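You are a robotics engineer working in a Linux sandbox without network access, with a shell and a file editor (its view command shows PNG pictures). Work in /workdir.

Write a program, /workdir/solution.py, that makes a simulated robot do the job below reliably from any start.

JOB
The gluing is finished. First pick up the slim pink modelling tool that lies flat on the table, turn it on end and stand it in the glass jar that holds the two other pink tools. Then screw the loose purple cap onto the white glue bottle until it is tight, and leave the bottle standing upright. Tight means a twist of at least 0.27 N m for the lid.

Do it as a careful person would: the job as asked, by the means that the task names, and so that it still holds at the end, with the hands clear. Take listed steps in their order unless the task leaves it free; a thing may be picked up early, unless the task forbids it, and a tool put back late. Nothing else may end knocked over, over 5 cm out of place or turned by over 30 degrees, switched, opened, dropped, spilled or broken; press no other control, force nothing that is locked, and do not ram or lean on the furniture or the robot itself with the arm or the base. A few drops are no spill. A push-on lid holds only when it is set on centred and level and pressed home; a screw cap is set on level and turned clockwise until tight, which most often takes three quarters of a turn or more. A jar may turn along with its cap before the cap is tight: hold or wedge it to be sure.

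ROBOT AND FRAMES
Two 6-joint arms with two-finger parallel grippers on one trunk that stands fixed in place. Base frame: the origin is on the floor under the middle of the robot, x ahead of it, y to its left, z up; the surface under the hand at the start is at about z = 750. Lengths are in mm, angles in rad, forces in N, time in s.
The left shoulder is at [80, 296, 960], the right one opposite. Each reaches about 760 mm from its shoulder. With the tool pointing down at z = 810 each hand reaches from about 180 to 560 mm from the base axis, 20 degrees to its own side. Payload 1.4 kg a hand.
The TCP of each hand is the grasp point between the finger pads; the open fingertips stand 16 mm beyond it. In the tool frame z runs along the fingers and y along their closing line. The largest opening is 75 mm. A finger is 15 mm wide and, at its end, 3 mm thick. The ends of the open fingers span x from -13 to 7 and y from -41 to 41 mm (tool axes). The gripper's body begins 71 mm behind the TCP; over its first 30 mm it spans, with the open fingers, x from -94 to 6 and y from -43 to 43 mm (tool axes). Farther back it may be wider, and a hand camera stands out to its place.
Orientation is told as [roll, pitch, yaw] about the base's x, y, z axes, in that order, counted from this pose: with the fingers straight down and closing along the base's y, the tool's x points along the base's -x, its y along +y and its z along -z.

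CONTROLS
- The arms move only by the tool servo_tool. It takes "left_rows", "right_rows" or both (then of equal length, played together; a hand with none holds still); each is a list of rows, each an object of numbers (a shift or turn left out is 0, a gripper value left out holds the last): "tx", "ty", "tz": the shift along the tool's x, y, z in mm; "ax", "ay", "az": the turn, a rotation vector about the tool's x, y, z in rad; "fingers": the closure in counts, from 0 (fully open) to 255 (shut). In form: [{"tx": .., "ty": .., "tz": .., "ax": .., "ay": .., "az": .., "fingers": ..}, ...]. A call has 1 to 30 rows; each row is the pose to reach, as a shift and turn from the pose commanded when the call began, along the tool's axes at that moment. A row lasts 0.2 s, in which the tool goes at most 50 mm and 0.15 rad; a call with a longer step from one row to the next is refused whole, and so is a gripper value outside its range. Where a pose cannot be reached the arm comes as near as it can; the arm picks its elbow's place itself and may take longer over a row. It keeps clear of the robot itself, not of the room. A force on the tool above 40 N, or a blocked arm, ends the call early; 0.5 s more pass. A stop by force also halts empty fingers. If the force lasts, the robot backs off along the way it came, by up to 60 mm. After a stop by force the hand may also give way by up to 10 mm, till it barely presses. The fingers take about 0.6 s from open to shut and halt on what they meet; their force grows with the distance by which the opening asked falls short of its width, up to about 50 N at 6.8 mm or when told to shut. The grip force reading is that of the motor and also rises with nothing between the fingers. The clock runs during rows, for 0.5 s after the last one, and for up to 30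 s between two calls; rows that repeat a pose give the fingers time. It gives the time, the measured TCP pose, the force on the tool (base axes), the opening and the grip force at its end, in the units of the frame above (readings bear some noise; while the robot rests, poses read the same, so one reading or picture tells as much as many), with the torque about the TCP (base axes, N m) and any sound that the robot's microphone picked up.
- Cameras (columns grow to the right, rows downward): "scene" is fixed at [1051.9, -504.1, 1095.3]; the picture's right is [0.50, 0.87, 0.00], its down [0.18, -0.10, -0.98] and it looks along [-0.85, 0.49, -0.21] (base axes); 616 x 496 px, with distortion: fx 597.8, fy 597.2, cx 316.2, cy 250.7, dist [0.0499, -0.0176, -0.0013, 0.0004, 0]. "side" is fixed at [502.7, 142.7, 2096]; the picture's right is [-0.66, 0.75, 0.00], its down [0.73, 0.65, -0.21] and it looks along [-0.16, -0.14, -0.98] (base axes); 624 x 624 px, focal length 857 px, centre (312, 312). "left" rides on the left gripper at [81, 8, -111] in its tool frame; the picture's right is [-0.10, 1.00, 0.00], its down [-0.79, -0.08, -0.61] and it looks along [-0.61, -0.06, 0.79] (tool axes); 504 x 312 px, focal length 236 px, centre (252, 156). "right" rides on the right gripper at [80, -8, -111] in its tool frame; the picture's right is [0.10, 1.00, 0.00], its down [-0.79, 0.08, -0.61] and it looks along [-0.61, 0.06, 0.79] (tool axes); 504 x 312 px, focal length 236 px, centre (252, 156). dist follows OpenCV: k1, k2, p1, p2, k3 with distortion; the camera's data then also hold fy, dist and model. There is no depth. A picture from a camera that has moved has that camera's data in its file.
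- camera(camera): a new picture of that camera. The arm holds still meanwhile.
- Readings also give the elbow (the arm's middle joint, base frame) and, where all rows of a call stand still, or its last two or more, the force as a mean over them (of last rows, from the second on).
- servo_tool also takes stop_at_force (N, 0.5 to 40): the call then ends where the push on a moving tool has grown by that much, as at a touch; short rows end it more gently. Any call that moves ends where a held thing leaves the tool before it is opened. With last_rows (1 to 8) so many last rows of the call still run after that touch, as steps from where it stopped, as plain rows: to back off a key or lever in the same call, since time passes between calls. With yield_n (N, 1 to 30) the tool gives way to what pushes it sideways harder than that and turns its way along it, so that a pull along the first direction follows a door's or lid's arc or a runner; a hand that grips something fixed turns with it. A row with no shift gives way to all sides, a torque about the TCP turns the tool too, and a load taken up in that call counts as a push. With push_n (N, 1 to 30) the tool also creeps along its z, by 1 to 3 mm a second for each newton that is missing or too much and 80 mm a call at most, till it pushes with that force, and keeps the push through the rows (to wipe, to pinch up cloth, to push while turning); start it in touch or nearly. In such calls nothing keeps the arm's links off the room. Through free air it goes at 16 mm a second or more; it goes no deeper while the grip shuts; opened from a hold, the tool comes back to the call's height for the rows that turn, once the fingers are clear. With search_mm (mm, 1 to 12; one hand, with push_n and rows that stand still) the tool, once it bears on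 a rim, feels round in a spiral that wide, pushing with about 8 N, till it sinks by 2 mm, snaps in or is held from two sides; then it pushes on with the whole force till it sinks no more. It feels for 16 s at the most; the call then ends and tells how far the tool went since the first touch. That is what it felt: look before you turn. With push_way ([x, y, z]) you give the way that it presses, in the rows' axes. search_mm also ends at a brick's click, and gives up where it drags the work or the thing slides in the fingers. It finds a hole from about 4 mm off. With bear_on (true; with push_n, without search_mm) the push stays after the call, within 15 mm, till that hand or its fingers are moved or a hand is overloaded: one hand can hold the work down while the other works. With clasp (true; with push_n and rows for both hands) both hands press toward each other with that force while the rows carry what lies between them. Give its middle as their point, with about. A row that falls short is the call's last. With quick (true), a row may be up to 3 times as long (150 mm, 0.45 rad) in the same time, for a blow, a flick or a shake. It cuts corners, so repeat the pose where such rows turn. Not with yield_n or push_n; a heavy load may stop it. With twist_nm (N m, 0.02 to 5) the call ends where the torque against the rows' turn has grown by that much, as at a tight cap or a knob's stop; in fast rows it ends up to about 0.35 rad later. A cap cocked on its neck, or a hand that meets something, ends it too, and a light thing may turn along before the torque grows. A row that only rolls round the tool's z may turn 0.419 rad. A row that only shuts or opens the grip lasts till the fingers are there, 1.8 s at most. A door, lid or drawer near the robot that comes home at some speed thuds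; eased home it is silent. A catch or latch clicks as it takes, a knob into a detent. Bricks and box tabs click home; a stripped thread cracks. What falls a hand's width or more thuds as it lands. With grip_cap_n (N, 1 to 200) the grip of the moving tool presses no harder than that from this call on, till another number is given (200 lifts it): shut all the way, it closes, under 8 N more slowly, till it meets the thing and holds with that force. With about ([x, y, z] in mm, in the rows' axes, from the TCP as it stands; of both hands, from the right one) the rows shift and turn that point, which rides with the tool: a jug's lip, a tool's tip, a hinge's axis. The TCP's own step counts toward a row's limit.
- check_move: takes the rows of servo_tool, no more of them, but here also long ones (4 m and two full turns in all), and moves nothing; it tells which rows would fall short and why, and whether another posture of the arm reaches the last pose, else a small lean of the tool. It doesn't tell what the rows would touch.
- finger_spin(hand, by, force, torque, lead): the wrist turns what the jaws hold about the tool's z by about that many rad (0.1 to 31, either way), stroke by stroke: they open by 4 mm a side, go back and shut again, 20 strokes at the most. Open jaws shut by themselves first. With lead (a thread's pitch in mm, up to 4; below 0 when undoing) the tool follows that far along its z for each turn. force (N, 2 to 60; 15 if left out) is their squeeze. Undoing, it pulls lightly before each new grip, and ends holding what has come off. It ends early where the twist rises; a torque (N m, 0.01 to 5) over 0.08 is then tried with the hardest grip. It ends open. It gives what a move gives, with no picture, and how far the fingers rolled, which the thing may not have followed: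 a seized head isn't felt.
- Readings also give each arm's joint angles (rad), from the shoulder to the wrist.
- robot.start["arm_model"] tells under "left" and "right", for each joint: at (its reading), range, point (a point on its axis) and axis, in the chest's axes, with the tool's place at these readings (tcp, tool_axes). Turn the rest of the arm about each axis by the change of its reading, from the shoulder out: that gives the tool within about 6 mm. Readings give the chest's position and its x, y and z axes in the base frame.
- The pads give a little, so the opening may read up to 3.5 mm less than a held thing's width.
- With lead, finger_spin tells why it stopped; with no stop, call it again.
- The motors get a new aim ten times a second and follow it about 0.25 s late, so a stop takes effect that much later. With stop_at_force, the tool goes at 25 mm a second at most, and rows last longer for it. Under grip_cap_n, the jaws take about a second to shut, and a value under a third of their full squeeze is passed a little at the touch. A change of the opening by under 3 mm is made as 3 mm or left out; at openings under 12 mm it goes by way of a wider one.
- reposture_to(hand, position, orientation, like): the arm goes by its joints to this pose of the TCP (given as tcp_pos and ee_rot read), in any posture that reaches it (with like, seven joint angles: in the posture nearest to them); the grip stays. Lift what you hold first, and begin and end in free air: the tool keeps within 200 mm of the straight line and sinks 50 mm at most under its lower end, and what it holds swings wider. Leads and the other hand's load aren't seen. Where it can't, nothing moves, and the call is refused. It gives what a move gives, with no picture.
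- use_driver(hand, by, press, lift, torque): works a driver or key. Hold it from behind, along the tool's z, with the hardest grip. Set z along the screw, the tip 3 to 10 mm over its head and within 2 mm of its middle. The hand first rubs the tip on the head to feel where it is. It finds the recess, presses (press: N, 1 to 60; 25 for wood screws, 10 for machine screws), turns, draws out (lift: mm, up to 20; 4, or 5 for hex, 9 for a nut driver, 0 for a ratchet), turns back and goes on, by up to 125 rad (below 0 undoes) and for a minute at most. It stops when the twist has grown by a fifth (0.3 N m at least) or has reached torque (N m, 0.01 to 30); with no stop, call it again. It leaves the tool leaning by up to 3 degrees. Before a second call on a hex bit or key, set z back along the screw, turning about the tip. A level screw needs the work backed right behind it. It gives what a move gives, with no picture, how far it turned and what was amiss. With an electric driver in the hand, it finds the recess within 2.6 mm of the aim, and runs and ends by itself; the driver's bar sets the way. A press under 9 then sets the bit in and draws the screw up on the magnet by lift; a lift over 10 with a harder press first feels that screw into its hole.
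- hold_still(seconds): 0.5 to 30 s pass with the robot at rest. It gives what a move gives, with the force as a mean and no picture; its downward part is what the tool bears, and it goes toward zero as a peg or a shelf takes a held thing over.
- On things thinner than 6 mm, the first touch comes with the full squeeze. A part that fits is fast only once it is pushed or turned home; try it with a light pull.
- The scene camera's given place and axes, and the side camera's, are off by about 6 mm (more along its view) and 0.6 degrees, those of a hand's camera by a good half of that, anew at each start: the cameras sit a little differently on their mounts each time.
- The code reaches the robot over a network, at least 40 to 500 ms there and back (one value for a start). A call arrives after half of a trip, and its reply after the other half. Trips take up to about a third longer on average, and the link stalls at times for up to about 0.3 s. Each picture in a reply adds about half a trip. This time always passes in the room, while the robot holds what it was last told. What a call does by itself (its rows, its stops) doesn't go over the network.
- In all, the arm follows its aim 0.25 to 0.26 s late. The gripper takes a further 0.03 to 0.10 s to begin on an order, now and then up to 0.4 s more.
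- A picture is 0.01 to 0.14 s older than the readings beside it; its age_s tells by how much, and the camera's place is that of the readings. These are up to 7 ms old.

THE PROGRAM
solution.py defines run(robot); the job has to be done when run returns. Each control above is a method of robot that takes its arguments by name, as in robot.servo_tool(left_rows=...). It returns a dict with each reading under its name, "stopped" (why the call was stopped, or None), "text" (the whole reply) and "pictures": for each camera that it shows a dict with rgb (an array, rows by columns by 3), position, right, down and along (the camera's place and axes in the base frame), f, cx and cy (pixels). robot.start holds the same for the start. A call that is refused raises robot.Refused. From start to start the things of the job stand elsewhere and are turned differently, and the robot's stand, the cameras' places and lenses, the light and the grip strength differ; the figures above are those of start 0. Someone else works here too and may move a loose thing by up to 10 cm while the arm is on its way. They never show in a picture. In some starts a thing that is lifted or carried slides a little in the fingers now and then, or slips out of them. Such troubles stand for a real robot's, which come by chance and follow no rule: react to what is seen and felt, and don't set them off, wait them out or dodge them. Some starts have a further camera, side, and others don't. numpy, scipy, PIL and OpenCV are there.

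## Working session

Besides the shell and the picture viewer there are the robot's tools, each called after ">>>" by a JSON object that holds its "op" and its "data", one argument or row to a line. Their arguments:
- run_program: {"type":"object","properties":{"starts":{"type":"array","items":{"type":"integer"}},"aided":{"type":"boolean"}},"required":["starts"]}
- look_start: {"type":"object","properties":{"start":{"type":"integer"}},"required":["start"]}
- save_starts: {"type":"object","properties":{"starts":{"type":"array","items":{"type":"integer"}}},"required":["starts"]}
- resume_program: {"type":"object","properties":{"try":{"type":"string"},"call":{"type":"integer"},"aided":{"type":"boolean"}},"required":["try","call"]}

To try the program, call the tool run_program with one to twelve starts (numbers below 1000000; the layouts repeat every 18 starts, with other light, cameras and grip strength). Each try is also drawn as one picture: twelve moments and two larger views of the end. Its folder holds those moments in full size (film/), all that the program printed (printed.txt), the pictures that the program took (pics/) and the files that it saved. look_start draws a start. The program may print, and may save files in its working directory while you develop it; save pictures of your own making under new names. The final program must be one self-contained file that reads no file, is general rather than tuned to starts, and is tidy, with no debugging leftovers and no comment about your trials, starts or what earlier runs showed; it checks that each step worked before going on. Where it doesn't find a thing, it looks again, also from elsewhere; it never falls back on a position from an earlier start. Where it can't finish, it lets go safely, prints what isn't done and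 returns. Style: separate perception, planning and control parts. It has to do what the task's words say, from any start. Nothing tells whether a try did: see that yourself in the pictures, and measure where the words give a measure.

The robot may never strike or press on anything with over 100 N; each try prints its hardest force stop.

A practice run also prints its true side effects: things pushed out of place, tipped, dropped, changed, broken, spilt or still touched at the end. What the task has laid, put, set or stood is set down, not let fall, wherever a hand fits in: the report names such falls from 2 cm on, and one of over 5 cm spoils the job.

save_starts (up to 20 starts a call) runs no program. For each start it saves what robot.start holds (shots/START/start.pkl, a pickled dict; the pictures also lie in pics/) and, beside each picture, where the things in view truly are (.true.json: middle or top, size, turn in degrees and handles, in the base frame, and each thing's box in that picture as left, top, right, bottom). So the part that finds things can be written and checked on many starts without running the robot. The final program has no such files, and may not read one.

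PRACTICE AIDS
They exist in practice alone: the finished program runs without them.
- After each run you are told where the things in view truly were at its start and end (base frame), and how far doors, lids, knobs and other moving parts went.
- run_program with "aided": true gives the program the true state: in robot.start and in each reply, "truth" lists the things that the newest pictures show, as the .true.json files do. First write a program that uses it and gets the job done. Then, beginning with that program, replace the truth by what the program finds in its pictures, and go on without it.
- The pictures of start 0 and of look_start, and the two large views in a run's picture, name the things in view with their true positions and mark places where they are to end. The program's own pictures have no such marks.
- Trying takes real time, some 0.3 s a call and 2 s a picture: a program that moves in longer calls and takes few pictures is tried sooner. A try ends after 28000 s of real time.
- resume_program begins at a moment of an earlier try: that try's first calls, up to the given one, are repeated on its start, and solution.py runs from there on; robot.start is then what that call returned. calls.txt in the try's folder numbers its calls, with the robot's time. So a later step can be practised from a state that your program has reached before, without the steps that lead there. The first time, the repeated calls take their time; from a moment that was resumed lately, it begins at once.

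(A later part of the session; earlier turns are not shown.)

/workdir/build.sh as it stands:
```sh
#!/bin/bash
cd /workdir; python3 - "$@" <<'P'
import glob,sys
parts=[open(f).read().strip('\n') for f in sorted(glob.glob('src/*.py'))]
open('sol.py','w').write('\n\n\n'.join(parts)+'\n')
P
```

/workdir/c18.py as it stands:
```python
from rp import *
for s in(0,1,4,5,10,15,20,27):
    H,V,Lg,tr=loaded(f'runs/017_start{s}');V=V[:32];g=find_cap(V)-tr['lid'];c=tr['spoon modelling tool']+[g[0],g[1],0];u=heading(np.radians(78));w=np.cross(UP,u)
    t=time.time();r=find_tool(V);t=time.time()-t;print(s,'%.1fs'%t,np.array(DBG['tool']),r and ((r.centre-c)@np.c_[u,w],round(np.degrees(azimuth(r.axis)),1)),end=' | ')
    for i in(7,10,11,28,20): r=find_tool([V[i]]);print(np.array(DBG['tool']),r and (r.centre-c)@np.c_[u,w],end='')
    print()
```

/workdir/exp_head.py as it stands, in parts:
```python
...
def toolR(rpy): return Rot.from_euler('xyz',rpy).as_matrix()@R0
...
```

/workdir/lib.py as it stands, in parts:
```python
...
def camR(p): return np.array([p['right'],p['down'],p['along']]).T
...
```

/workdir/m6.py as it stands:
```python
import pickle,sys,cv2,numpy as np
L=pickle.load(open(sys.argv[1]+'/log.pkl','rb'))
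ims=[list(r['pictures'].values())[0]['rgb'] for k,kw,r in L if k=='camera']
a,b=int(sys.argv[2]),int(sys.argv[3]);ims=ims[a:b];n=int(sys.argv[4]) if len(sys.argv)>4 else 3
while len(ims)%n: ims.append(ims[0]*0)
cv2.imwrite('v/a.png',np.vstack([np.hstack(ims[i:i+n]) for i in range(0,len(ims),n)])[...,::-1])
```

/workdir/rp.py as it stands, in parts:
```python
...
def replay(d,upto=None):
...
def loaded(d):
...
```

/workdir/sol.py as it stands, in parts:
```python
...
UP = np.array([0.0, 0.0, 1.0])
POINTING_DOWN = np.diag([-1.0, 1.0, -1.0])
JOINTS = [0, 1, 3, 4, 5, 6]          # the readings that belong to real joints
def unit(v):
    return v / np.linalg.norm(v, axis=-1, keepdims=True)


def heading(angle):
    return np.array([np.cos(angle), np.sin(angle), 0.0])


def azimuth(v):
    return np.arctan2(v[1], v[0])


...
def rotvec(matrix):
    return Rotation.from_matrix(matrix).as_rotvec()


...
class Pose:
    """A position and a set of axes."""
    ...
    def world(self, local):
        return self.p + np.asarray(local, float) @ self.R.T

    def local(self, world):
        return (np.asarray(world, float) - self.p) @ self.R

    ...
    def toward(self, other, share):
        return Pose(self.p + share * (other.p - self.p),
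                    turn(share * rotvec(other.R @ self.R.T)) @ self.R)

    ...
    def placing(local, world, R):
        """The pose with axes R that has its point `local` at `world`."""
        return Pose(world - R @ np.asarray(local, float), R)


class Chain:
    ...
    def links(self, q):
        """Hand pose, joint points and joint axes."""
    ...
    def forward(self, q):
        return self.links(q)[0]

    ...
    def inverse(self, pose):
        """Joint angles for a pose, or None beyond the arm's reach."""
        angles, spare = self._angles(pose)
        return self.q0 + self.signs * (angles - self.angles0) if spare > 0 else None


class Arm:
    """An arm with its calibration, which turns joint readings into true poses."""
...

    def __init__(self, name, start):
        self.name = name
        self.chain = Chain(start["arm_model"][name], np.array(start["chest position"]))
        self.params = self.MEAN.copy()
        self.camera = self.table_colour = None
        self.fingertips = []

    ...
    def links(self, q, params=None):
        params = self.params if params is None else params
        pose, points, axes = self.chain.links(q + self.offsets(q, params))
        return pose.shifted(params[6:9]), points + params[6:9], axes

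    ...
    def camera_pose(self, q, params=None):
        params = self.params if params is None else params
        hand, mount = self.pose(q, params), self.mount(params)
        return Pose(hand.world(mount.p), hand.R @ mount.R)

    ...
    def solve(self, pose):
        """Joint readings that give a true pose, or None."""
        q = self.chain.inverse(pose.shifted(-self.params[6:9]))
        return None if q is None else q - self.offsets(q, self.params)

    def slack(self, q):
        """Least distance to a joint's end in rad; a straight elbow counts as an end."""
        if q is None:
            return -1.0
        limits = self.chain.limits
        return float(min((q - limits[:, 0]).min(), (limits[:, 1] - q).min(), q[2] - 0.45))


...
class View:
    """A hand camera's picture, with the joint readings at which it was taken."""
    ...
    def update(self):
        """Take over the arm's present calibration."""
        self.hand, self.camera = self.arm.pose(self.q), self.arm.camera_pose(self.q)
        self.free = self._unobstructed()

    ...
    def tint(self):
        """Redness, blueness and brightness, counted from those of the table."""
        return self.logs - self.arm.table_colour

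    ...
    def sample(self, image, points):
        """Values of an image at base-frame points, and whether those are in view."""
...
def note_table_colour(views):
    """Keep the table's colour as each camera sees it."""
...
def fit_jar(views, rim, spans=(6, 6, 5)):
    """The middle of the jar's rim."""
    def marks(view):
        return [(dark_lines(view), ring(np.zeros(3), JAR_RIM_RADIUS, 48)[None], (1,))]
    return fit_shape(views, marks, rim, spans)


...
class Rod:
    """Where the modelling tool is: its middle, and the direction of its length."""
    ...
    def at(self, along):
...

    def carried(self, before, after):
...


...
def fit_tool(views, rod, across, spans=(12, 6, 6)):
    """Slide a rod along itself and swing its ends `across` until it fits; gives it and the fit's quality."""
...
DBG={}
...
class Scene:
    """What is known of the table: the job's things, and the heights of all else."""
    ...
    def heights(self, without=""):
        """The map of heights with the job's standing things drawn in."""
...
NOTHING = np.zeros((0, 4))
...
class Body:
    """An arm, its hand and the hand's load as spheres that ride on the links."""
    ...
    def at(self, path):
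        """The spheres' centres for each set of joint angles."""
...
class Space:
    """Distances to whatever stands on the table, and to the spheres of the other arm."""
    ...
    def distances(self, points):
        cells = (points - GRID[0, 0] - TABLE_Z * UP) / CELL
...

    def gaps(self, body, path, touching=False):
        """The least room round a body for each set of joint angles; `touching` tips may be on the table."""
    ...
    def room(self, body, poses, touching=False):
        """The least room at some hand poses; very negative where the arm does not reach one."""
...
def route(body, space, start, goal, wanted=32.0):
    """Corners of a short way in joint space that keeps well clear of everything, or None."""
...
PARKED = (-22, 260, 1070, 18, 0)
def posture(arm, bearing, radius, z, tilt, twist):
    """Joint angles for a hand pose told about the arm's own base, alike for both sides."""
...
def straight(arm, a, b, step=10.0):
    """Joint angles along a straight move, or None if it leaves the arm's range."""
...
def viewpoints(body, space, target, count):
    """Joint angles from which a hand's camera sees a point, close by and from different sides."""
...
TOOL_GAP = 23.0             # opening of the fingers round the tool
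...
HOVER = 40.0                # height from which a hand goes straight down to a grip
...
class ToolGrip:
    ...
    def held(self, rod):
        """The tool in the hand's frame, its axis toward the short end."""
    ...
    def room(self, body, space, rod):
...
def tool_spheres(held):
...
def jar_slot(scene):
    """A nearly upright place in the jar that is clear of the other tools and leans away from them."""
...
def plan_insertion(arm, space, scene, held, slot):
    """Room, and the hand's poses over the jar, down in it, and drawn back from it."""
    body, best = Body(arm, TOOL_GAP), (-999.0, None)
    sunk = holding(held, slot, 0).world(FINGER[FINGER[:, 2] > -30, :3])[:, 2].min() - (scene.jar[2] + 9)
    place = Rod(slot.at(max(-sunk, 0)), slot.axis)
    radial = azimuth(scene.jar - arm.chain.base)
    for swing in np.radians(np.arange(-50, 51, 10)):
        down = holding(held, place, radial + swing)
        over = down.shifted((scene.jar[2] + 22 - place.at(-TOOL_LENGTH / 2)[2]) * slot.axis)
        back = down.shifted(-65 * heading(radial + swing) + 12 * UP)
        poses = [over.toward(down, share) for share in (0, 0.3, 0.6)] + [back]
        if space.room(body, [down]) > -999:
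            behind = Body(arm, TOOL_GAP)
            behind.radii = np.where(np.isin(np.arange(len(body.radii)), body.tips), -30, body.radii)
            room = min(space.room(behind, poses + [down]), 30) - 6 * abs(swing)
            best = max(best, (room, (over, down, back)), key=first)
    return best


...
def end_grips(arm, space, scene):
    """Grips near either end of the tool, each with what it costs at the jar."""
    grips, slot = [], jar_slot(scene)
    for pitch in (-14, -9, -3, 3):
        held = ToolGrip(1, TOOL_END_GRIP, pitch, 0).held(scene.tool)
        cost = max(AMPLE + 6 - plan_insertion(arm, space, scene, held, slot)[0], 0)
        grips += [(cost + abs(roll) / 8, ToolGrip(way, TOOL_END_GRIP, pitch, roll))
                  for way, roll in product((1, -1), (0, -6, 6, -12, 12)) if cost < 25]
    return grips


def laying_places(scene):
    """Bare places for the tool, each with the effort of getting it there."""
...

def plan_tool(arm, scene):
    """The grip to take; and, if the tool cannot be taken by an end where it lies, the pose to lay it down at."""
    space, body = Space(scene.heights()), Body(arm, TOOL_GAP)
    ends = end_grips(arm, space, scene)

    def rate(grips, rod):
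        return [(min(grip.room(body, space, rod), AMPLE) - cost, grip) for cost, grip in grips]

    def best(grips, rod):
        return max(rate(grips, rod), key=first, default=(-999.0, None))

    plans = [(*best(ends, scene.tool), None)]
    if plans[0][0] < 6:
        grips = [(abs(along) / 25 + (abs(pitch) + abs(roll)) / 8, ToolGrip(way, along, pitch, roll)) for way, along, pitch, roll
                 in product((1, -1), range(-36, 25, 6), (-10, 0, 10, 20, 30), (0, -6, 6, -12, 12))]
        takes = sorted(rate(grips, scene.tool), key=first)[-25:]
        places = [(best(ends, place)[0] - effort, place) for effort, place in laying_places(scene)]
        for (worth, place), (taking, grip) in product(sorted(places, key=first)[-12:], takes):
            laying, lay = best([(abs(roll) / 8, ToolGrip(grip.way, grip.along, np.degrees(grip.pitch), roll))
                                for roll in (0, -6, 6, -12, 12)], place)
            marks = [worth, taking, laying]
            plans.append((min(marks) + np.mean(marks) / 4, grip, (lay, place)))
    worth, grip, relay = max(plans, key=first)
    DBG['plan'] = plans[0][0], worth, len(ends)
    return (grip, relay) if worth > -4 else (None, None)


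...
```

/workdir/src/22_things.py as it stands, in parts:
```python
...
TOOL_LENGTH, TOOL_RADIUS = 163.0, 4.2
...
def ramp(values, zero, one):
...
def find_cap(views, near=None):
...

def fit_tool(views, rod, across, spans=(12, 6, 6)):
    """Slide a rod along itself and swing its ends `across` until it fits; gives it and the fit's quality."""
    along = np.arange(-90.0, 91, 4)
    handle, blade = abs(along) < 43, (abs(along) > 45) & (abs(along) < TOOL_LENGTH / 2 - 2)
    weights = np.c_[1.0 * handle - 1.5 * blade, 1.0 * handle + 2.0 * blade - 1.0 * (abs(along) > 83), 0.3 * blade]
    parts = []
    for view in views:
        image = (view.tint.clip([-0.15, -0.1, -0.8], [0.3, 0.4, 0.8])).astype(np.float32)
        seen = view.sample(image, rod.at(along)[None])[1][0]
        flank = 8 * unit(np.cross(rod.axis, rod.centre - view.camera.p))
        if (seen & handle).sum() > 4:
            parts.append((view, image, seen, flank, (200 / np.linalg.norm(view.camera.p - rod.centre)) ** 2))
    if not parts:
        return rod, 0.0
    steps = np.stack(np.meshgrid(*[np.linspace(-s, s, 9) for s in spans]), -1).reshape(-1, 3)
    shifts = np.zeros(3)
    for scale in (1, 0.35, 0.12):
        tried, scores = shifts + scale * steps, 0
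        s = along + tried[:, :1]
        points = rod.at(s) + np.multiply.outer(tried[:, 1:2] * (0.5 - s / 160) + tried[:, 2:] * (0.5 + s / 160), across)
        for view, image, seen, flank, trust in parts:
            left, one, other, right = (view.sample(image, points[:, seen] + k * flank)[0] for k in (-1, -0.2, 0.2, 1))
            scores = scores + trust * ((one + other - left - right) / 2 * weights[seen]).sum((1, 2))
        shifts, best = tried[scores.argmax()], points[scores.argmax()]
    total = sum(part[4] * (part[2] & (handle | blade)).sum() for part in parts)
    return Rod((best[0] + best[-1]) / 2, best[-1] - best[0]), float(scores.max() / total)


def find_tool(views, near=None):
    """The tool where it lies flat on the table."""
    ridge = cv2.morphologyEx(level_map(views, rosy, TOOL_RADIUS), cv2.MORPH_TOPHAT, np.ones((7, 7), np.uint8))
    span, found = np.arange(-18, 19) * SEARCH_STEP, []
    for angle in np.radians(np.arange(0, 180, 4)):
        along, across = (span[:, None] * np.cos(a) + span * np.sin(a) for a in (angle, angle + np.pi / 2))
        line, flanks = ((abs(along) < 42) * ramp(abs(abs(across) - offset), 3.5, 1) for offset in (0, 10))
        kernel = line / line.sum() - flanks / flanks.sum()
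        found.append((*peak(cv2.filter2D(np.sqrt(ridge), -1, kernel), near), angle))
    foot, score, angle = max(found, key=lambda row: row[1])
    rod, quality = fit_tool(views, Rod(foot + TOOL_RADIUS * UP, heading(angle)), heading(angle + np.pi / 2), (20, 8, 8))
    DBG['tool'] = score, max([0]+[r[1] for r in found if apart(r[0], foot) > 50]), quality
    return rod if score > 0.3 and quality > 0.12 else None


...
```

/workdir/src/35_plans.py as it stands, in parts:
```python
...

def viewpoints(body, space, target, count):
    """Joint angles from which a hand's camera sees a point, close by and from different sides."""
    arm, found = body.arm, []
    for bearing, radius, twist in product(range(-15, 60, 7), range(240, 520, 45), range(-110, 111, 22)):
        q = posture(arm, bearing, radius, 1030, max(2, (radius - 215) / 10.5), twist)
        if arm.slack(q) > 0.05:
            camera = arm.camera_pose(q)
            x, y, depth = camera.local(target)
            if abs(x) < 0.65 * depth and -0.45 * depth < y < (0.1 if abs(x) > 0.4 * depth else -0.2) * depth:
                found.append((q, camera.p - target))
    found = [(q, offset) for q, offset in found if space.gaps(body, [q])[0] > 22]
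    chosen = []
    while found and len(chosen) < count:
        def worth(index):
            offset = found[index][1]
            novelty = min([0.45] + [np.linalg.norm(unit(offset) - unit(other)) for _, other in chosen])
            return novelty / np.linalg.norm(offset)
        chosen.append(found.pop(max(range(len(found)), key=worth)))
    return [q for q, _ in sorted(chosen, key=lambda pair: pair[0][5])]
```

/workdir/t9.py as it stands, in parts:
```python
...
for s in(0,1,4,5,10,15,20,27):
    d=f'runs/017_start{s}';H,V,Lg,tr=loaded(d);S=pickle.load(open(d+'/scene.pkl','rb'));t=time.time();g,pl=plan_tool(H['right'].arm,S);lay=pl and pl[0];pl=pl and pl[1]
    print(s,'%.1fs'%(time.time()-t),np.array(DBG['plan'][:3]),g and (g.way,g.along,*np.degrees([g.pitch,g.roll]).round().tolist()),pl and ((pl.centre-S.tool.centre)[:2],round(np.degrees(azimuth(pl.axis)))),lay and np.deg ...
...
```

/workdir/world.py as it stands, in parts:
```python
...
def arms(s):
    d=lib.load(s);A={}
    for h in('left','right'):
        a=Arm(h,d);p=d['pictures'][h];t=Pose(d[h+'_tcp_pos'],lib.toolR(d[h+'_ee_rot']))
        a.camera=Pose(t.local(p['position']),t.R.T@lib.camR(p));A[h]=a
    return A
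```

```bash
cd /workdir; python - <<'EOF'
s=open('src/36_toolplans.py').read()
s=s.replace('''    return grips


def laying''','''    least = min((cost for cost, _ in grips), default=0)
    return [(cost - least, grip) for cost, grip in grips]


def laying''')
s=s.replace("def plan_tool(arm, scene):","def plan_tool(arm, scene, enough):").replace("if plans[0][0] < 6","if plans[0][0] < enough")
s=s.replace('''the pose to lay it down at."""''','''how and where to lay it down."""''')
s=s.replace('''    body, best = Body(arm, TOOL_GAP), (-999.0, None)
''','''    body, best = Body(arm, TOOL_GAP), (-999.0, None)
    body.radii[body.tips] = -30                # the fingertips are meant to come close to the rim
''')
a=s.index("        poses = [over.toward");b=s.index("    return best\n")
s=s[:a]+'''        room = space.room(body, [over.toward(down, share) for share in (1, 0, 0.3, 0.6)] + [back])
        best = max(best, (min(room, 30) - 6 * abs(swing), (over, down, back)), key=first)
'''+s[b:]
open('src/36_toolplans.py','w').write(s)
EOF
sed -i "s/plan_tool(H\['right'\].arm,S)/plan_tool(H['right'].arm,S,6)/" t9.py
cat > src/40_control.py <<'EOF'
# ---------------------------------------------------------------------------
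# Control: one arm
# ---------------------------------------------------------------------------

FRICTION = np.array([3, 10, 7, 5, 3, 5]) / 1000      # how far each joint trails its aim, in rad
STIFFNESS = np.array([80, 80, 80, 10, 10, 10.0])     # N m per rad


class Setback(Exception):
    """A step did not go as planned."""


class Link:
    """The robot, with its latest readings."""

    def __init__(self, robot):
        self.robot, self.readings = robot, dict(robot.start)

    def call(self, control, **arguments):
        try:
            reply = getattr(self.robot, control)(**arguments)
        except self.robot.Refused as refusal:
            raise Setback(f"a call was refused: {refusal}") from refusal
        self.readings.update(reply)
        return reply


def camera_place(picture):
    axes = np.array([picture["right"], picture["down"], picture["along"]]).T
    return Pose(picture["position"], Rotation.from_matrix(axes).as_matrix())


class Hand:
    """Moves one arm in true (calibrated) coordinates and takes its pictures."""

    def __init__(self, link, name):
        self.link, self.name = link, name
        self.command = self.read_pose()
        camera = camera_place(link.robot.start["pictures"][name])
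        self.arm = Arm(name, link.robot.start, Pose(self.command.local(camera.p), self.command.R.T @ camera.R))
        self.load = NOTHING                              # spheres of what the fingers hold
        self.contact, self.press = np.zeros(3), 0.0      # where the hand bears down, and how hard

    def read(self, key):
        return self.link.readings[f"{self.name}_{key}"]

    def read_pose(self):
        return Pose(self.read("tcp_pos"),
                    Rotation.from_euler("xyz", self.read("ee_rot")).as_matrix() @ POINTING_DOWN)

    def _joints(self, nominal):
        q = self.arm.chain.inverse(nominal)
        return np.array(self.read("joint angles"))[JOINTS] if q is None else q

    @property
    def q(self):
        return self._joints(self.read_pose())

    @property
    def aim(self):
        """The joint angles last commanded."""
        return self._joints(self.command)

    @property
    def pose(self):
        return self.arm.pose(self.q)

    @property
    def gap(self):
        return self.read("finger_gap")

    @property
    def body(self):
        return Body(self.arm, self.gap, self.load)

    @property
    def spheres(self):
        return self.body.spheres(self.q)

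    def _send(self, poses, gap=None, **options):
        """Play nominal poses as rows."""
        for index in range(0, len(poses), 30):
            batch, rows = poses[index:index + 30], []
            for pose in batch:
                step = np.r_[self.command.local(pose.p), rotvec(self.command.R.T @ pose.R)]
                rows.append(dict(zip(("tx", "ty", "tz", "ax", "ay", "az"), map(float, step))))
                if gap is not None:
                    rows[-1]["fingers"] = float(np.clip(255 - 3.33 * gap, 0, 255) if gap < 75 else 0)
            reply = self.link.call("servo_tool", **{self.name + "_rows": rows}, **options)
            if reply["stopped"] or "out of reach" in reply["text"]:
                self.command, self.press = self.read_pose(), 0.0
                raise Setback(f"the {self.name} arm stopped: {reply['stopped'] or 'out of reach'}")
            self.command = batch[-1]

    def _strain(self, q, press):
        """How far the aim must lie past the joints for the fingers to press down with a force."""
        pose, points, axes = self.arm.links(q)
        return np.cross(axes, pose.world(self.contact) - points) @ (-press * UP) / 1000 / STIFFNESS

    def follow(self, path, speed=140.0, rest=1, press=0.0, **options):
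        """Go through joint angles at up to `speed` mm/s, leading each joint by its friction."""
        chain, q = self.arm.chain, self.q
        corners = np.array([q, *path])
        marks = np.r_[0, np.cumsum([chain.travel(a, b) + 1e-6 for a, b in zip(corners, corners[1:])])]
        count = max(int(marks[-1] / (0.2 * speed)) + (4 if marks[-1] > 12 else 1), int(abs(press - self.press) / 2))
        pace = np.minimum(np.minimum(np.arange(count) + 1.0, 0.7 * np.arange(count, 0, -1) - 0.3), 2.5)
        lead, poses = self.aim - q - self._strain(q, self.press), []
        load = lead - lead.clip(-FRICTION, FRICTION)
        for share in np.cumsum(pace) / pace.sum():
            previous, q = q, np.array([np.interp(share * marks[-1], marks, joint) for joint in corners.T])
            bias = load * np.exp(-share * marks[-1] / 150)
            lead = (lead + 3 * (q - previous)).clip(bias - FRICTION, bias + FRICTION)
            poses.append(chain.forward(q + lead + self._strain(q, self.press + share * (press - self.press))))
        self.press = press
        self._send(poses + poses[-1:] * rest, **options)

    def line(self, *targets, speed=60.0, **options):
        """Go straight from pose to pose."""
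        parts = [straight(self.arm, a, b) for a, b in zip((self.pose,) + targets, targets)]
        if None in parts:
            raise Setback(f"the {self.name} arm does not reach a pose")
        self.follow(sum(parts, []), speed, **options)

    def settle(self, target, within=1.0, **options):
        """Go straight to a pose and work off what the soft joints leave of the way."""
        for _ in range(5):
            here = self.pose
            if np.linalg.norm(here.p - target.p) < within and np.linalg.norm(rotvec(here.R.T @ target.R)) < 0.012 * within:
                break
            self.line(target, speed=40, **options)

    def travel(self, goal, space, **options):
        """Go to joint angles or to a pose, round everything that is in the way."""
        goal = self.arm.solve(goal) if isinstance(goal, Pose) else goal
        path = None if goal is None else route(self.body, space, self.q, goal)
        if path is None:
            raise Setback(f"the {self.name} arm finds no clear way")
        self.follow(path, 110 if len(self.load) else 140, **options)

    def open(self, gap):
        self.load = NOTHING
        self._send([self.command] * 3, gap=gap)

    def close(self, force):
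        self._send([self.command] * 6, gap=0, grip_cap_n=force)

    def look(self):
        picture = self.link.robot.camera(camera=self.name)["pictures"][self.name]
        camera, mount = camera_place(picture), self.arm.camera
        return View(picture, self.arm, self._joints(Pose.placing(mount.p, camera.p, camera.R @ mount.R.T)), self.gap)
EOF
python - <<'EOF'
s=open('/workdir/src/10_geometry.py').read()
s=s.replace("def __init__(self, name, start):","def __init__(self, name, start, camera):").replace("self.camera = self.table_colour = None\n        self.fingertips = []","self.camera, self.table_colour, self.fingertips = camera, None, []")
open('/workdir/src/10_geometry.py','w').write(s)
s=open('/workdir/world.py').read()
a=s.index("        a=Arm(h,d)")
s=s[:a]+"""        p=d['pictures'][h];t=Pose(d[h+'_tcp_pos'],lib.toolR(d[h+'_ee_rot']))
        A[h]=Arm(h,d,Pose(t.local(p['position']),t.R.T@lib.camR(p)))
    return A
"""
open('/workdir/world.py','w').write(s)
EOF
cat > src/50_job.py <<'EOF'
# ---------------------------------------------------------------------------
# The job
# ---------------------------------------------------------------------------

class Bench:
    """Both hands, and what they know of the table."""

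    def __init__(self, robot):
        self.link = Link(robot)
        self.left, self.right = Hand(self.link, "left"), Hand(self.link, "right")
        self.scene = None

    def space(self, hand, without=""):
        other = self.left if hand is self.right else self.right
        return Space(self.scene.heights(without), other.spheres)

    def park(self, hand):
        hand.travel(posture(hand.arm, *PARKED), self.space(hand))

    def look_at(self, hand, target, count):
        """Views of a point from several sides."""
        space, views = self.space(hand), []
        for q in viewpoints(hand.body, space, target, count):
            hand.travel(q, space, rest=2)
            views.append(hand.look())
        return views


class ToolStep:
    """The right hand stands the modelling tool in the jar; the left hand watches."""

    def __init__(self, bench):
        self.bench, self.hand = bench, bench.right
        self.held = None

    def take(self, grip):
        """Pick the tool up; gives how far from its place on the map this hand saw it."""
        hand, scene = self.hand, self.bench.scene
        mapped = scene.tool
        hand.travel(grip.pose(mapped, HOVER), self.bench.space(hand), gap=TOOL_GAP)
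        for rise in (HOVER, 18):
            hand.settle(grip.pose(scene.tool, rise), 2.5)
            seen, quality = fit_tool([hand.look()], scene.tool, np.cross(UP, scene.tool.axis), (12, 9, 9))
            log('tool', quality, seen.centre - scene.tool.centre, np.degrees(azimuth(seen.axis)))
            if quality < 0.2:
                raise Setback("the tool is not where it was")
            scene.tool = seen
        hand.settle(grip.pose(scene.tool, 12), 1.5)
        hand.line(grip.pose(scene.tool, -2), speed=25, rest=2)
        log('down', hand.pose.p - grip.pose(scene.tool).p, hand.read('wrist_force'))
        hand.close(30)
        log('closed', hand.gap, hand.pose.p - grip.pose(scene.tool).p)
        self.held = grip.held(scene.tool)
        hand.load = tool_spheres(self.held)
        hand.line(grip.pose(scene.tool, HOVER))
        self.check_held()
        return scene.tool.centre - mapped.centre

    def check_held(self):
        view = self.hand.look()
        rod = self.held.carried(Pose(0 * UP, np.eye(3)), view.hand)
        seen, quality = fit_tool([view], rod, view.hand.R[:, 1], (14, 4, 4))
        log('held', quality, view.hand.local(seen.centre), self.held.centre, self.hand.gap)

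    def lay(self, grip, place):
        hand = self.hand
        hand.travel(grip.pose(place, HOVER), self.bench.space(hand))
        hand.settle(grip.pose(place, 15), 2)
        hand.line(grip.pose(place, -1), speed=25, rest=2)
        hand.open(TOOL_GAP)
        self.bench.scene.tool = place
        hand.line(grip.pose(place, HOVER))

    def insert(self):
        bench, hand, scene = self.bench, self.hand, self.bench.scene
        space = bench.space(hand)
        room, (over, down, back) = plan_insertion(hand.arm, space, scene, self.held, jar_slot(scene))
        hand.travel(over, space)
        hand.settle(over, 2)
        self.check_held()
        views = bench.look_at(bench.left, scene.jar + 30 * UP, 3)
        rim, quality = fit_jar(views, scene.jar)
        log('jar', room, quality, rim - scene.jar)
        pose = hand.pose
        rod = self.held.carried(Pose(0 * UP, np.eye(3)), pose)
        for column, spans in ((2, (14, 30, 14)), (1, (6, 14, 10)), (2, (4, 4, 4))):
            rod, quality = fit_tool(views, rod, pose.R[:, column], spans)
            log('rod', quality, pose.local(rod.centre), rod.axis @ pose.R)
        log('was', self.held.centre, self.held.axis)
        self.held, scene.jar = rod.carried(pose, Pose(0 * UP, np.eye(3))), rim
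        room, (over, down, back) = plan_insertion(hand.arm, space, scene, self.held, jar_slot(scene))
        hand.settle(over, 1.5)
        bench.left.look()
        hand.line(down, speed=35, rest=2)
        log('in', room, hand.pose.p - down.p, hand.read('wrist_force'))
        bench.left.look()
        hand.open(TOOL_GAP + 8)
        hand.line(back)
        bench.left.look()
        bench.park(hand)
        views = bench.look_at(bench.left, scene.jar, 3)
EOF
cat > dev.py <<'EOF'
import pickle,sys,time
sys.path.insert(0,'/workdir')
LOG=[]
class Rec:
    def __init__(s,robot,start=None):
        s.r=robot;s.start=start or robot.start;s.Refused=robot.Refused
        if not LOG: LOG.append(('start',None,s.start))
    def __getattr__(s,k):
        def f(**kw):
            r=getattr(s.r,k)(**kw);LOG.append((k,kw,r));return r
        return f
def save(): pickle.dump(LOG,open('log.pkl','wb'))
np.set_printoptions(precision=2,suppress=True,linewidth=170)
def log(*a): print(len(LOG)-1,*[round(x,2) if isinstance(x,float) else x.round(2 if abs(x).max()<=1 else 1) if isinstance(x,np.ndarray) else x for x in a])
def resume(robot,d,n,cal):
    """a bench as after the first n calls of run d"""
    import rp
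    H0,V0,Lg=rp.replay('/workdir/runs/'+d,n+1);LOG.extend(Lg[:n+1])
    B=Bench(Rec(robot,Lg[0][2]));B.link.readings.update(H0['left'].link.readings);H={'left':B.left,'right':B.right};C=pickle.load(open('/workdir/runs/'+cal+'/cal.pkl','rb'))
    for k,h in H.items(): h.command=Pose(H0[k].command.p,H0[k].command.R);h.arm.params=C[k]
    V=[View(v.pic,H[v.arm.name].arm,v.q,v.gap) for v in V0];note_table_colour(V[:32])
    S=pickle.load(open('/workdir/runs/'+cal+'/scene.pkl','rb'));B.scene=Scene.__new__(Scene);B.scene.__dict__.update(S.__dict__);B.scene.tool=Rod(S.tool.centre,S.tool.axis)
    return B,V
def truth(*names):
    for k,kw,r in LOG[::-1]:
        if k=='camera':
            return ' '.join(f"{t['name'][:5]}{[int(x) for x in t.get('centre',t.get('top'))]}y{t.get('yaw',0):.0f}t{t.get('tilt')}" for t in r.get('truth',[]) if any(n in t['name'] for n in names))
def which():
    import os
    return int(os.getcwd().split('start')[-1])
EOF
cat > e7.py <<'EOF'
def run(robot):
  try:
    d='017_start%d'%which();B,V=resume(robot,d,68,d);T=ToolStep(B)
    for enough in(6,0,-3):
        grip,relay=plan_tool(B.right.arm,B.scene,enough);log(DBG['plan'],grip.__dict__)
        drift=T.take(grip)
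        if not relay: break
        T.lay(relay[0],Rod(relay[1].centre+drift,relay[1].axis))
    T.insert();print(truth('tool'))
  finally: save()
EOF
sh build.sh; cat sol.py dev.py e7.py > solution.py; tail -3 runs/017_start0/calls.txt | cut -c1-200
```

```text
66 99.1 s servo_tool
67 99.2 s camera
68 103.3 s servo_tool
```

>>> {"op": "resume_program", "data": {
  "try": "017_start0",
  "call": 68,
  "aided": true
}}

```text
start 0: the program ran to its end; ended at 227 s after 56 calls; force stops 0; side effects: none; picture: runs/018_start0/film.png
truly, at the start (base frame, mm): spoon modelling tool middle [501.0, -53.0, 754.0], turned 78.0 degrees; tool jar top [540.0, 61.0, 756.0], turned 111.0 degrees; glue bottle middle [460.0, 236.0, 826.0], turned 96.0 degrees; paint brush middle [341.0, 194.0, 837.0], turned 90.0 degrees; paint brush middle [334.0, 150.0, 838.0], turned 91.0 degrees; paint brush middle [376.0, 165.0, 837.0], turned 90.0 degrees; brush cup middle [350.0, 170.0, 795.0], turned 90.0 degrees; banding wheel plate middle [385.0, 335.0, 800.0], turned to -0.0 degrees (shut 0.0, open 360.0); banding wheel middle [385.0, 335.0, 770.0], turned 90.0 degrees; clear plastic bag middle [402.0, -232.0, 770.0]; white clay ball middle [397.0, -256.0, 772.0]; lid middle [420.0, 110.0, 759.0], turned 90.0 degrees; lid middle [545.0, -210.0, 969.0], turned 130.0 degrees; blue paint pot lid middle [522.0, 312.0, 779.0], turned 90.0 degrees; yellow paint pot lid middle [535.0, 200.0, 779.0], turned 90.0 degrees; blue paint pot middle [522.0, 312.0, 765.0], turned 90.0 degrees
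truly, at the end (base frame, mm): spoon modelling tool middle [545.0, 53.0, 830.0], turned 10.0 degrees; tool jar top [540.0, 61.0, 756.0], turned 111.0 degrees; glue bottle middle [460.0, 236.0, 826.0], turned 96.0 degrees; cone modelling tool middle [547.0, 73.0, 826.0], turned 129.0 degrees; ball modelling tool middle [538.0, 66.0, 825.0], turned 116.0 degrees; glass tool jar middle [540.0, 61.0, 809.0], turned 111.0 degrees; paint brush middle [376.0, 165.0, 837.0], turned 90.0 degrees; clay flower middle [564.0, -16.0, 769.0], turned 90.0 degrees; paint brush middle [334.0, 150.0, 838.0], turned 91.0 degrees; yellow paint pot lid middle [535.0, 200.0, 779.0], turned 90.0 degrees; white clay charm middle [595.0, 58.0, 754.0], turned 90.0 degrees; lid middle [545.0, -210.0, 969.0], turned 130.0 degrees; small black dish middle [557.0, -14.0, 759.0], turned 90.0 degrees; lid middle [420.0, 110.0, 759.0], turned 90.0 degrees; paint brush middle [341.0, 194.0, 837.0], turned 90.0 degrees; small paint pot lid middle [454.0, -29.0, 760.0], turned 90.0 degrees
truly, parts that move: banding wheel plate turns from 0 (shut) to 360 (open) degrees: -0 at the start, -0 to -0 on the way, -0 at the end; resin lamp drawer slides from 0 (shut) to 100 (open) mm: 0 at the start, 0 to 0 on the way, 0 at the end; pink booklet cover turns from 0 (shut) to 178 (open) degrees: -0 at the start, -0 to -0 on the way, -0 at the end
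68 (-21.26150608062744, np.float64(8.861613518340453), 40) {'way': 1, 'along': -36, 'pitch': np.float64(0.0), 'roll': np.float64(-0.20943951023931956)}
70 tool 0.5 [2.9 0.8 0. ] 77.07
72 tool 0.49 [ 0.5  -0.48  0.  ] 77.32
78 down [-0.5 -1.5 -0.9] [-1.2, -0.5, 1.6]
79 closed 7.0 [ 0.3 -1.1 -1.1]
81 held 0.0 [-37.5   0.3  13.2] [-37.5   0.3  13.2] 7.0
86 (7.84637451171875, 7.84637451171875, 40) {'way': 1, 'along': 36.0, 'pitch': np.float64(-0.05235987755982989), 'roll': np.float64(-0.20943951023931956)}
88 tool 0.49 [ -6.1 -16.    0. ] 79.19
91 tool 0.51 [-0.27  0.57  0.  ] 76.25
97 down [-1.7 -0.4 -1.4] [-1.1, -1.4, 1.9]
98 closed 7.2 [-0.11 -0.81 -0.92]
100 held 0.53 [24.3 -0.  15. ] [34.4  0.3 15.5] 7.0
103 held 0.48 [24.3 -0.1 15. ] [34.4  0.3 15.5] 7.0
109 jar 22.07 0.62 [ 0.62 -0.68 -0.67]
109 rod 0.21 [20.   0.3  8.7] [-1.    0.    0.01]
109 rod 0.23 [16.3 -0.4  8.7] [-1.    0.01  0.01]
109 rod 0.23 [16.4 -0.4  9. ] [-1.    0.01  0.01]
109 was [34.4  0.3 15.5] [-1.    0.   -0.05]
113 in 11.75 [-0.02  0.37 -0.81] [-1.3, -3.0, 2.1]
spoon[545, 53, 830]y10t65 tool [540, 61, 756]y111tNone cone [547, 73, 826]y129t73 ball [538, 66, 825]y116t69 glass[540, 61, 809]y111t0
```

```bash
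cd /workdir; python m6.py runs/018_start0 32 50 3; python -c "
import cv2;I=cv2.imread('v/a.png');print(I.shape);cv2.imwrite('v/a.png',I[:312*5])"
```

```text
(1872, 1512, 3)
```

View /workdir/v/a.png

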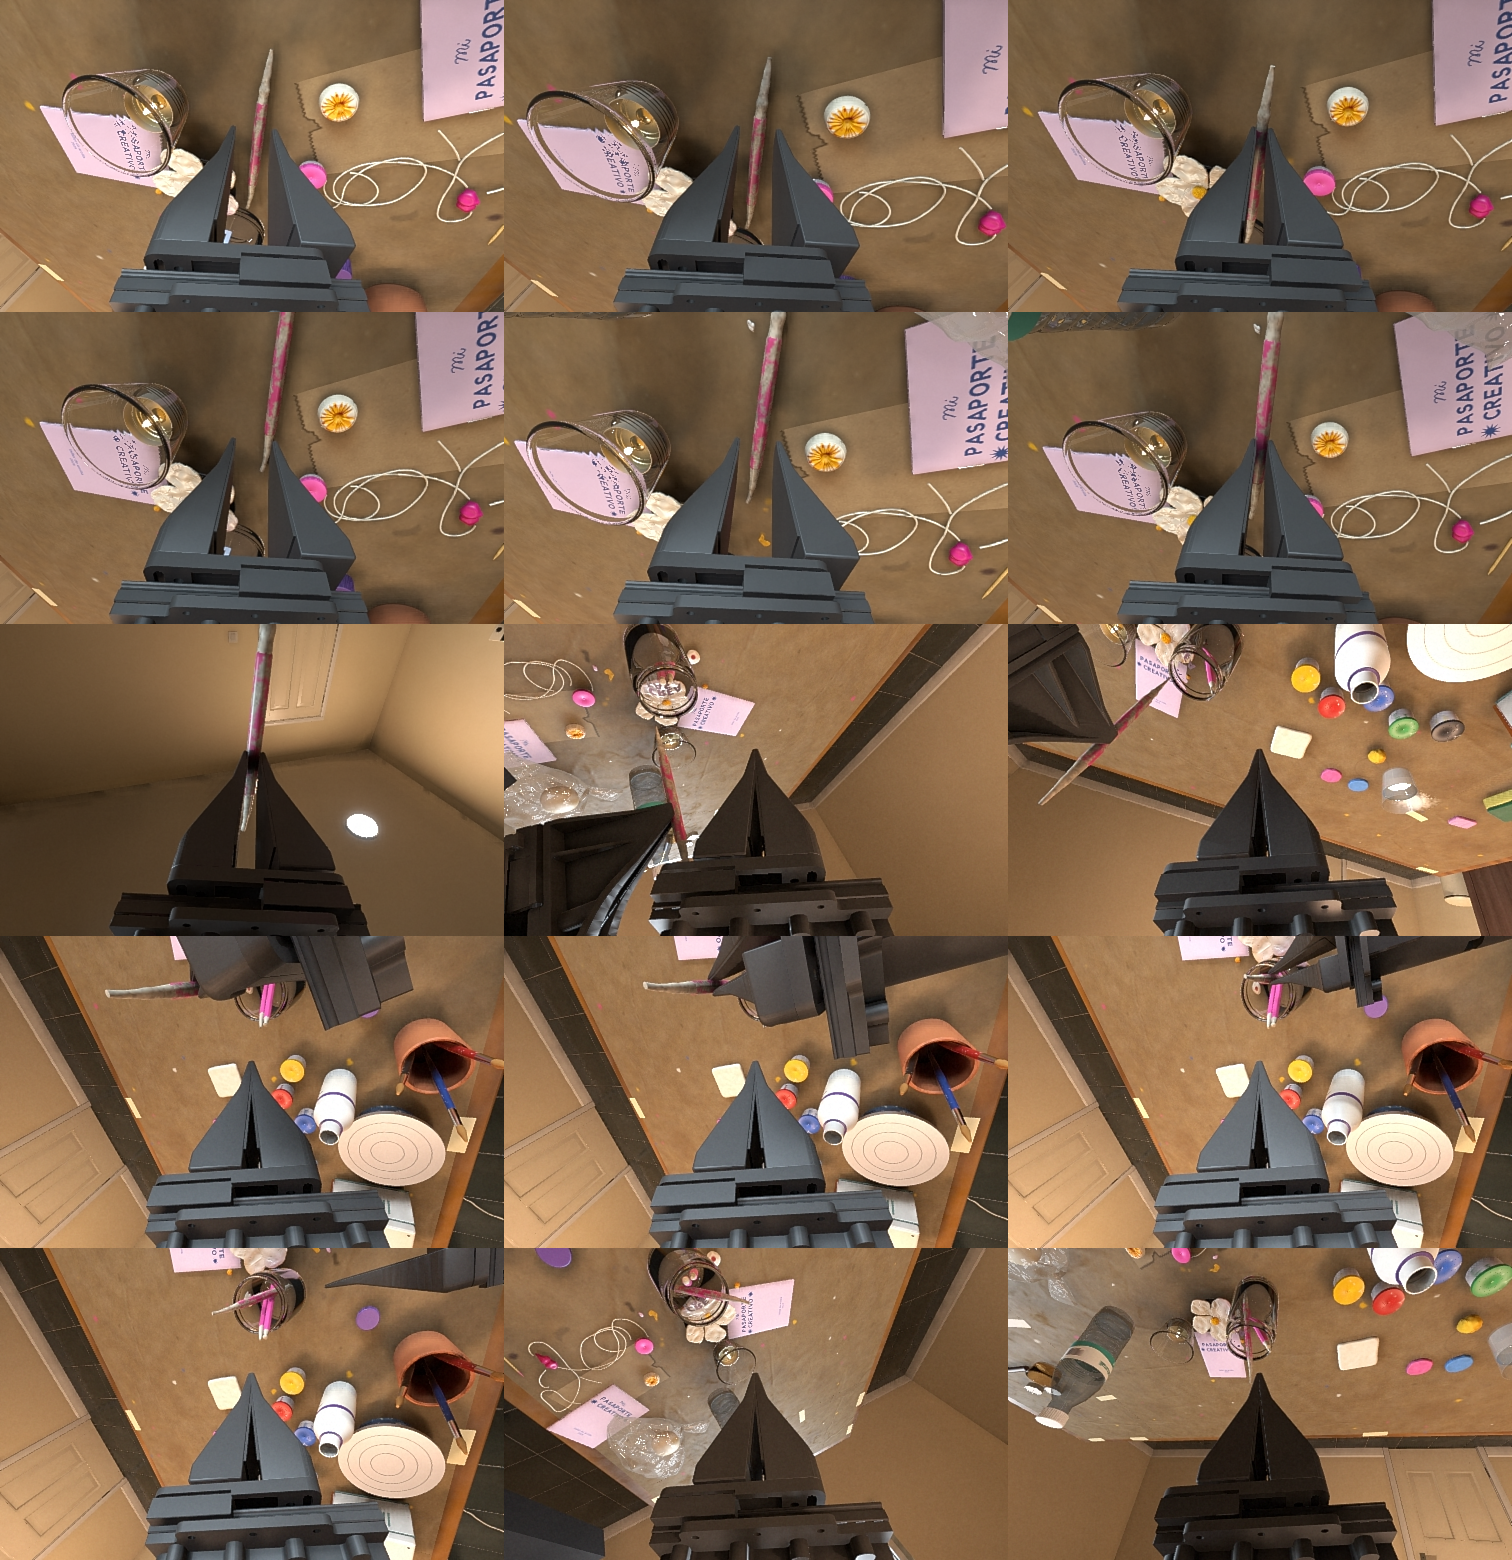

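```bash
cd /workdir; python - <<'EOF'
s=open('src/22_things.py').read()
a=s.index("def fit_tool");b=s.index("def find_tool")
s=s[:a]+'''def ridge_contrast(view, image, points, axis):
    """How an image on a thin line stands out from both its flanks, and where that is in view."""
    flank = 8 * unit(np.cross(axis, points.reshape(-1, 3).mean(0) - view.camera.p))
    (left, _), (one, seen), (other, _), (right, _) = (view.sample(image, points + k * flank) for k in (-1, -0.2, 0.2, 1))
    return (one + other - left - right) / 2, seen


def tool_look(along):
    """The tool's redness and blueness against the table along its length: a pink handle, white ends."""
    handle, whole = ramp(abs(along), 45, 42), ramp(abs(along), TOOL_LENGTH / 2 + 1, TOOL_LENGTH / 2 - 5)
    return np.stack([0.17 * handle - 0.08 * whole, 0.05 * handle + 0.11 * whole], -1)


def fit_tool(views, rod, sideways, sway=8.0, slide=20.0):
    """Swing a rod's ends in the `sideways` directions and slide it till it fits; gives it and the fit's quality."""
    images = [view.tint[..., :2].clip([-0.15, -0.1], [0.3, 0.4]).astype(np.float32) for view in views]
    trusts = [(200 / np.linalg.norm(view.camera.p - rod.centre)) ** 2 for view in views]
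    steps = np.stack(np.meshgrid(*[np.linspace(-sway, sway, 15)] * 2), -1).reshape(-1, 2)
    for scale in (1, 0.35, 0.12):
        along = np.arange(-78.0, 79, 3)
        for across in sideways:
            points = rod.at(along) + np.multiply.outer(scale * steps @ [0.5 - along / 156, 0.5 + along / 156], across)
            scores = -1e-4 * abs(steps).sum(1)
            for view, image, trust in zip(views, images, trusts):
                contrast, seen = ridge_contrast(view, image, points, rod.axis)
                scores += trust * ((contrast * tool_look(along)).sum(2) * seen).sum(1)
            best = points[scores.argmax()]
            rod = Rod((best[0] + best[-1]) / 2, best[-1] - best[0])
        along, total, weight = np.arange(-115.0, 116), 0, 1e-6
        for view, image, trust in zip(views, images, trusts):
            contrast, seen = ridge_contrast(view, image, rod.at(along)[None], rod.axis)
            total, weight = total + trust * contrast[0] * seen.T, weight + trust * seen.T
        profile, shifts = (total / weight).clip([-0.1, -0.03], [0.1, 0.17]), np.arange(-slide, slide + 0.1, 0.5)
        misses = (weight.clip(0, 1) * (profile - tool_look(along - shifts[:, None])) ** 2).sum((1, 2))
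        shift = shifts[(misses + 2e-5 * shifts ** 2).argmin()]
        rod = Rod(rod.at(shift), rod.axis)
    blank = (weight.clip(0, 1) * (tool_look(along - shift) ** 2 + profile ** 2)).sum()
    return rod, float((blank - misses.min()) / (blank + 0.3))


'''+s[b:]
s=s.replace("heading(angle + np.pi / 2), (20, 8, 8))","[heading(angle + np.pi / 2)])").replace("quality > 0.12","quality > 0.5")
open('src/22_things.py','w').write(s)
s=open('src/35_plans.py').read()
a=s.index("def viewpoints")
s=s[:a]+'''def sees(camera, space, target):
    """Whether a point is in the part of the picture that shut fingers leave free, with nothing before it."""
    x, y, depth = camera.local(target)
    framed = abs(x) < 0.8 * depth and -0.5 * depth < y < min(1.2 * abs(x) - 0.3 * depth, 0.25 * depth)
    return framed and space.distances(np.linspace(camera.p, target + 45 * unit(camera.p - target), 25)).min() > 3


def viewpoints(body, space, targets, count):
    """Joint angles from which a hand's camera sees some points, close by and from different sides."""
    arm, found, chosen = body.arm, [], []
    for bearing, radius, tilt, twist in product(range(-15, 60, 8), range(240, 520, 45), (2, 22), range(-110, 111, 22)):
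        q = posture(arm, bearing, radius, 1030, tilt + (radius - 235) / 11, twist)
        if arm.slack(q) > 0.05:
            camera = arm.camera_pose(q)
            if all(sees(camera, space, target) for target in targets) and space.gaps(body, [q])[0] > 25:
                found.append((q, camera.p - np.mean(targets, 0)))

    def worth(index):
        offset = found[index][1]
        return min([0.5] + [np.linalg.norm(unit(offset) - unit(other)) for _, other in chosen]) / np.linalg.norm(offset)

    while found and len(chosen) < count:
        chosen.append(found.pop(max(range(len(found)), key=worth)))
    return sorted((q for q, _ in chosen), key=lambda q: q[5])
'''
open('src/35_plans.py','w').write(s)
EOF
sh build.sh; cat > c20.py <<'EOF'
from rp import *
import shutil
d='runs/018_start0';shutil.copy('runs/017_start0/cal.pkl',d);H,V,Lg,tr=loaded(d);g=find_cap(V[:32])-tr['lid'];g[2]=0
def T(v):
    t=[t for t in v.truth if 'spoon' in t['name']][0];return Rod(t['centre']+g,heading(np.radians(t['yaw'])))
for i in(32,33,35,36):
    r=T(V[i]);w=np.cross(UP,r.axis)
    for a,b in((0,0),(12,5),(-12,-5),(0,30)):
        f,q=fit_tool([V[i]],Rod(r.at(a)+b*w,r.axis),[w]);print(((f.centre-r.centre)@np.c_[r.axis,w]).round(1),round(q,2),end=' | ')
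    print()
pose=V[38].hand;r=Rod([24,0,15.5],[-1,0,-.05]).carried(Pose(0*UP,np.eye(3)),pose)
for vs in([39,40],[39,40,41],[39],[40]):
    f,q=fit_tool([V[i] for i in vs],r,pose.R.T[:0:-1],18);print(pose.local(f.centre),f.axis@pose.R,q)
print([t for t in V[40].truth if 'spoon' in t['name']],f.centre-g)
EOF
python c20.py; python c18.py | cut -c1-90
```

```text
[ 3.5 -2. ] 0.92 | [ 3.  -2.3] 0.92 | [ 3.5 -1.9] 0.92 | [42.5 40. ] 0.02 | 
[ 2.5 -3. ] 0.91 | [ 2.5 -3.1] 0.91 | [ 2.5 -3.1] 0.92 | [22.  37.8] 0.47 | 
[-12.   -2.7] 0.79 | [ 3.  -2.3] 0.84 | [-11.5  -2.6] 0.8 | [-53.3  27. ] 0.24 | 
[ 3.  -5.1] 0.92 | [ 3.  -5.1] 0.92 | [ 3.  -5.1] 0.92 | [59.9 31.9] 0.18 | 
[14.52  2.65 10.1 ] [-1.    0.05  0.03] 0.6453653724309681
[15.5   0.59 10.31] [-1.   -0.02  0.01] 0.7115957601179436
[21.5  -6.22  9.38] [-1.   -0.01  0.02] 0.4875907384057158
[ 7.04 -0.56 13.06] [-1.    0.01  0.07] 0.7151159971547456
[{'name': 'spoon modelling tool', 'centre': [521.0, 41.0, 988.0], 'size': [163.0, 9.0, 8.0], 'yaw': -94.0, 'tilt': 93, 'foot_top_z': [907.0, 1070.0]}] [525.21  39.74 993.  ]
0 0.8s [0.66 0.31 0.94] (array([0.97, 0.75]), np.float64(77.7)) | [0.41 0.28 0.47] None[0.
1 0.7s [0.65 0.3  0.93] (array([0.7 , 0.93]), np.float64(77.7)) | [0.67 0.51 0.78] [0.24 0
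4 0.7s [0.67 0.32 0.94] (array([ 1.56, -0.38]), np.float64(77.7)) | [0.71 0.5  0.82] [ 0.6
5 0.8s [0.64 0.31 0.94] (array([2.04, 1.88]), np.float64(77.6)) | [0.38 0.29 0.5 ] None[0.
10 0.7s [0.64 0.3  0.94] (array([1.14, 3.05]), np.float64(77.2)) | [0.56 0.44 0.57] [379.6
15 0.7s [0.68 0.35 0.94] (array([1.77, 2.11]), np.float64(77.2)) | [0.44 0.37 0.77] [1.52 
20 0.7s [0.66 0.31 0.94] (array([1.37, 0.73]), np.float64(77.6)) | [0.41 0.4  0.2 ] None[0
27 0.7s [0.67 0.28 0.94] (array([1.32, 1.07]), np.float64(77.4)) | [0.56 0.53 0.52] [374.2
```

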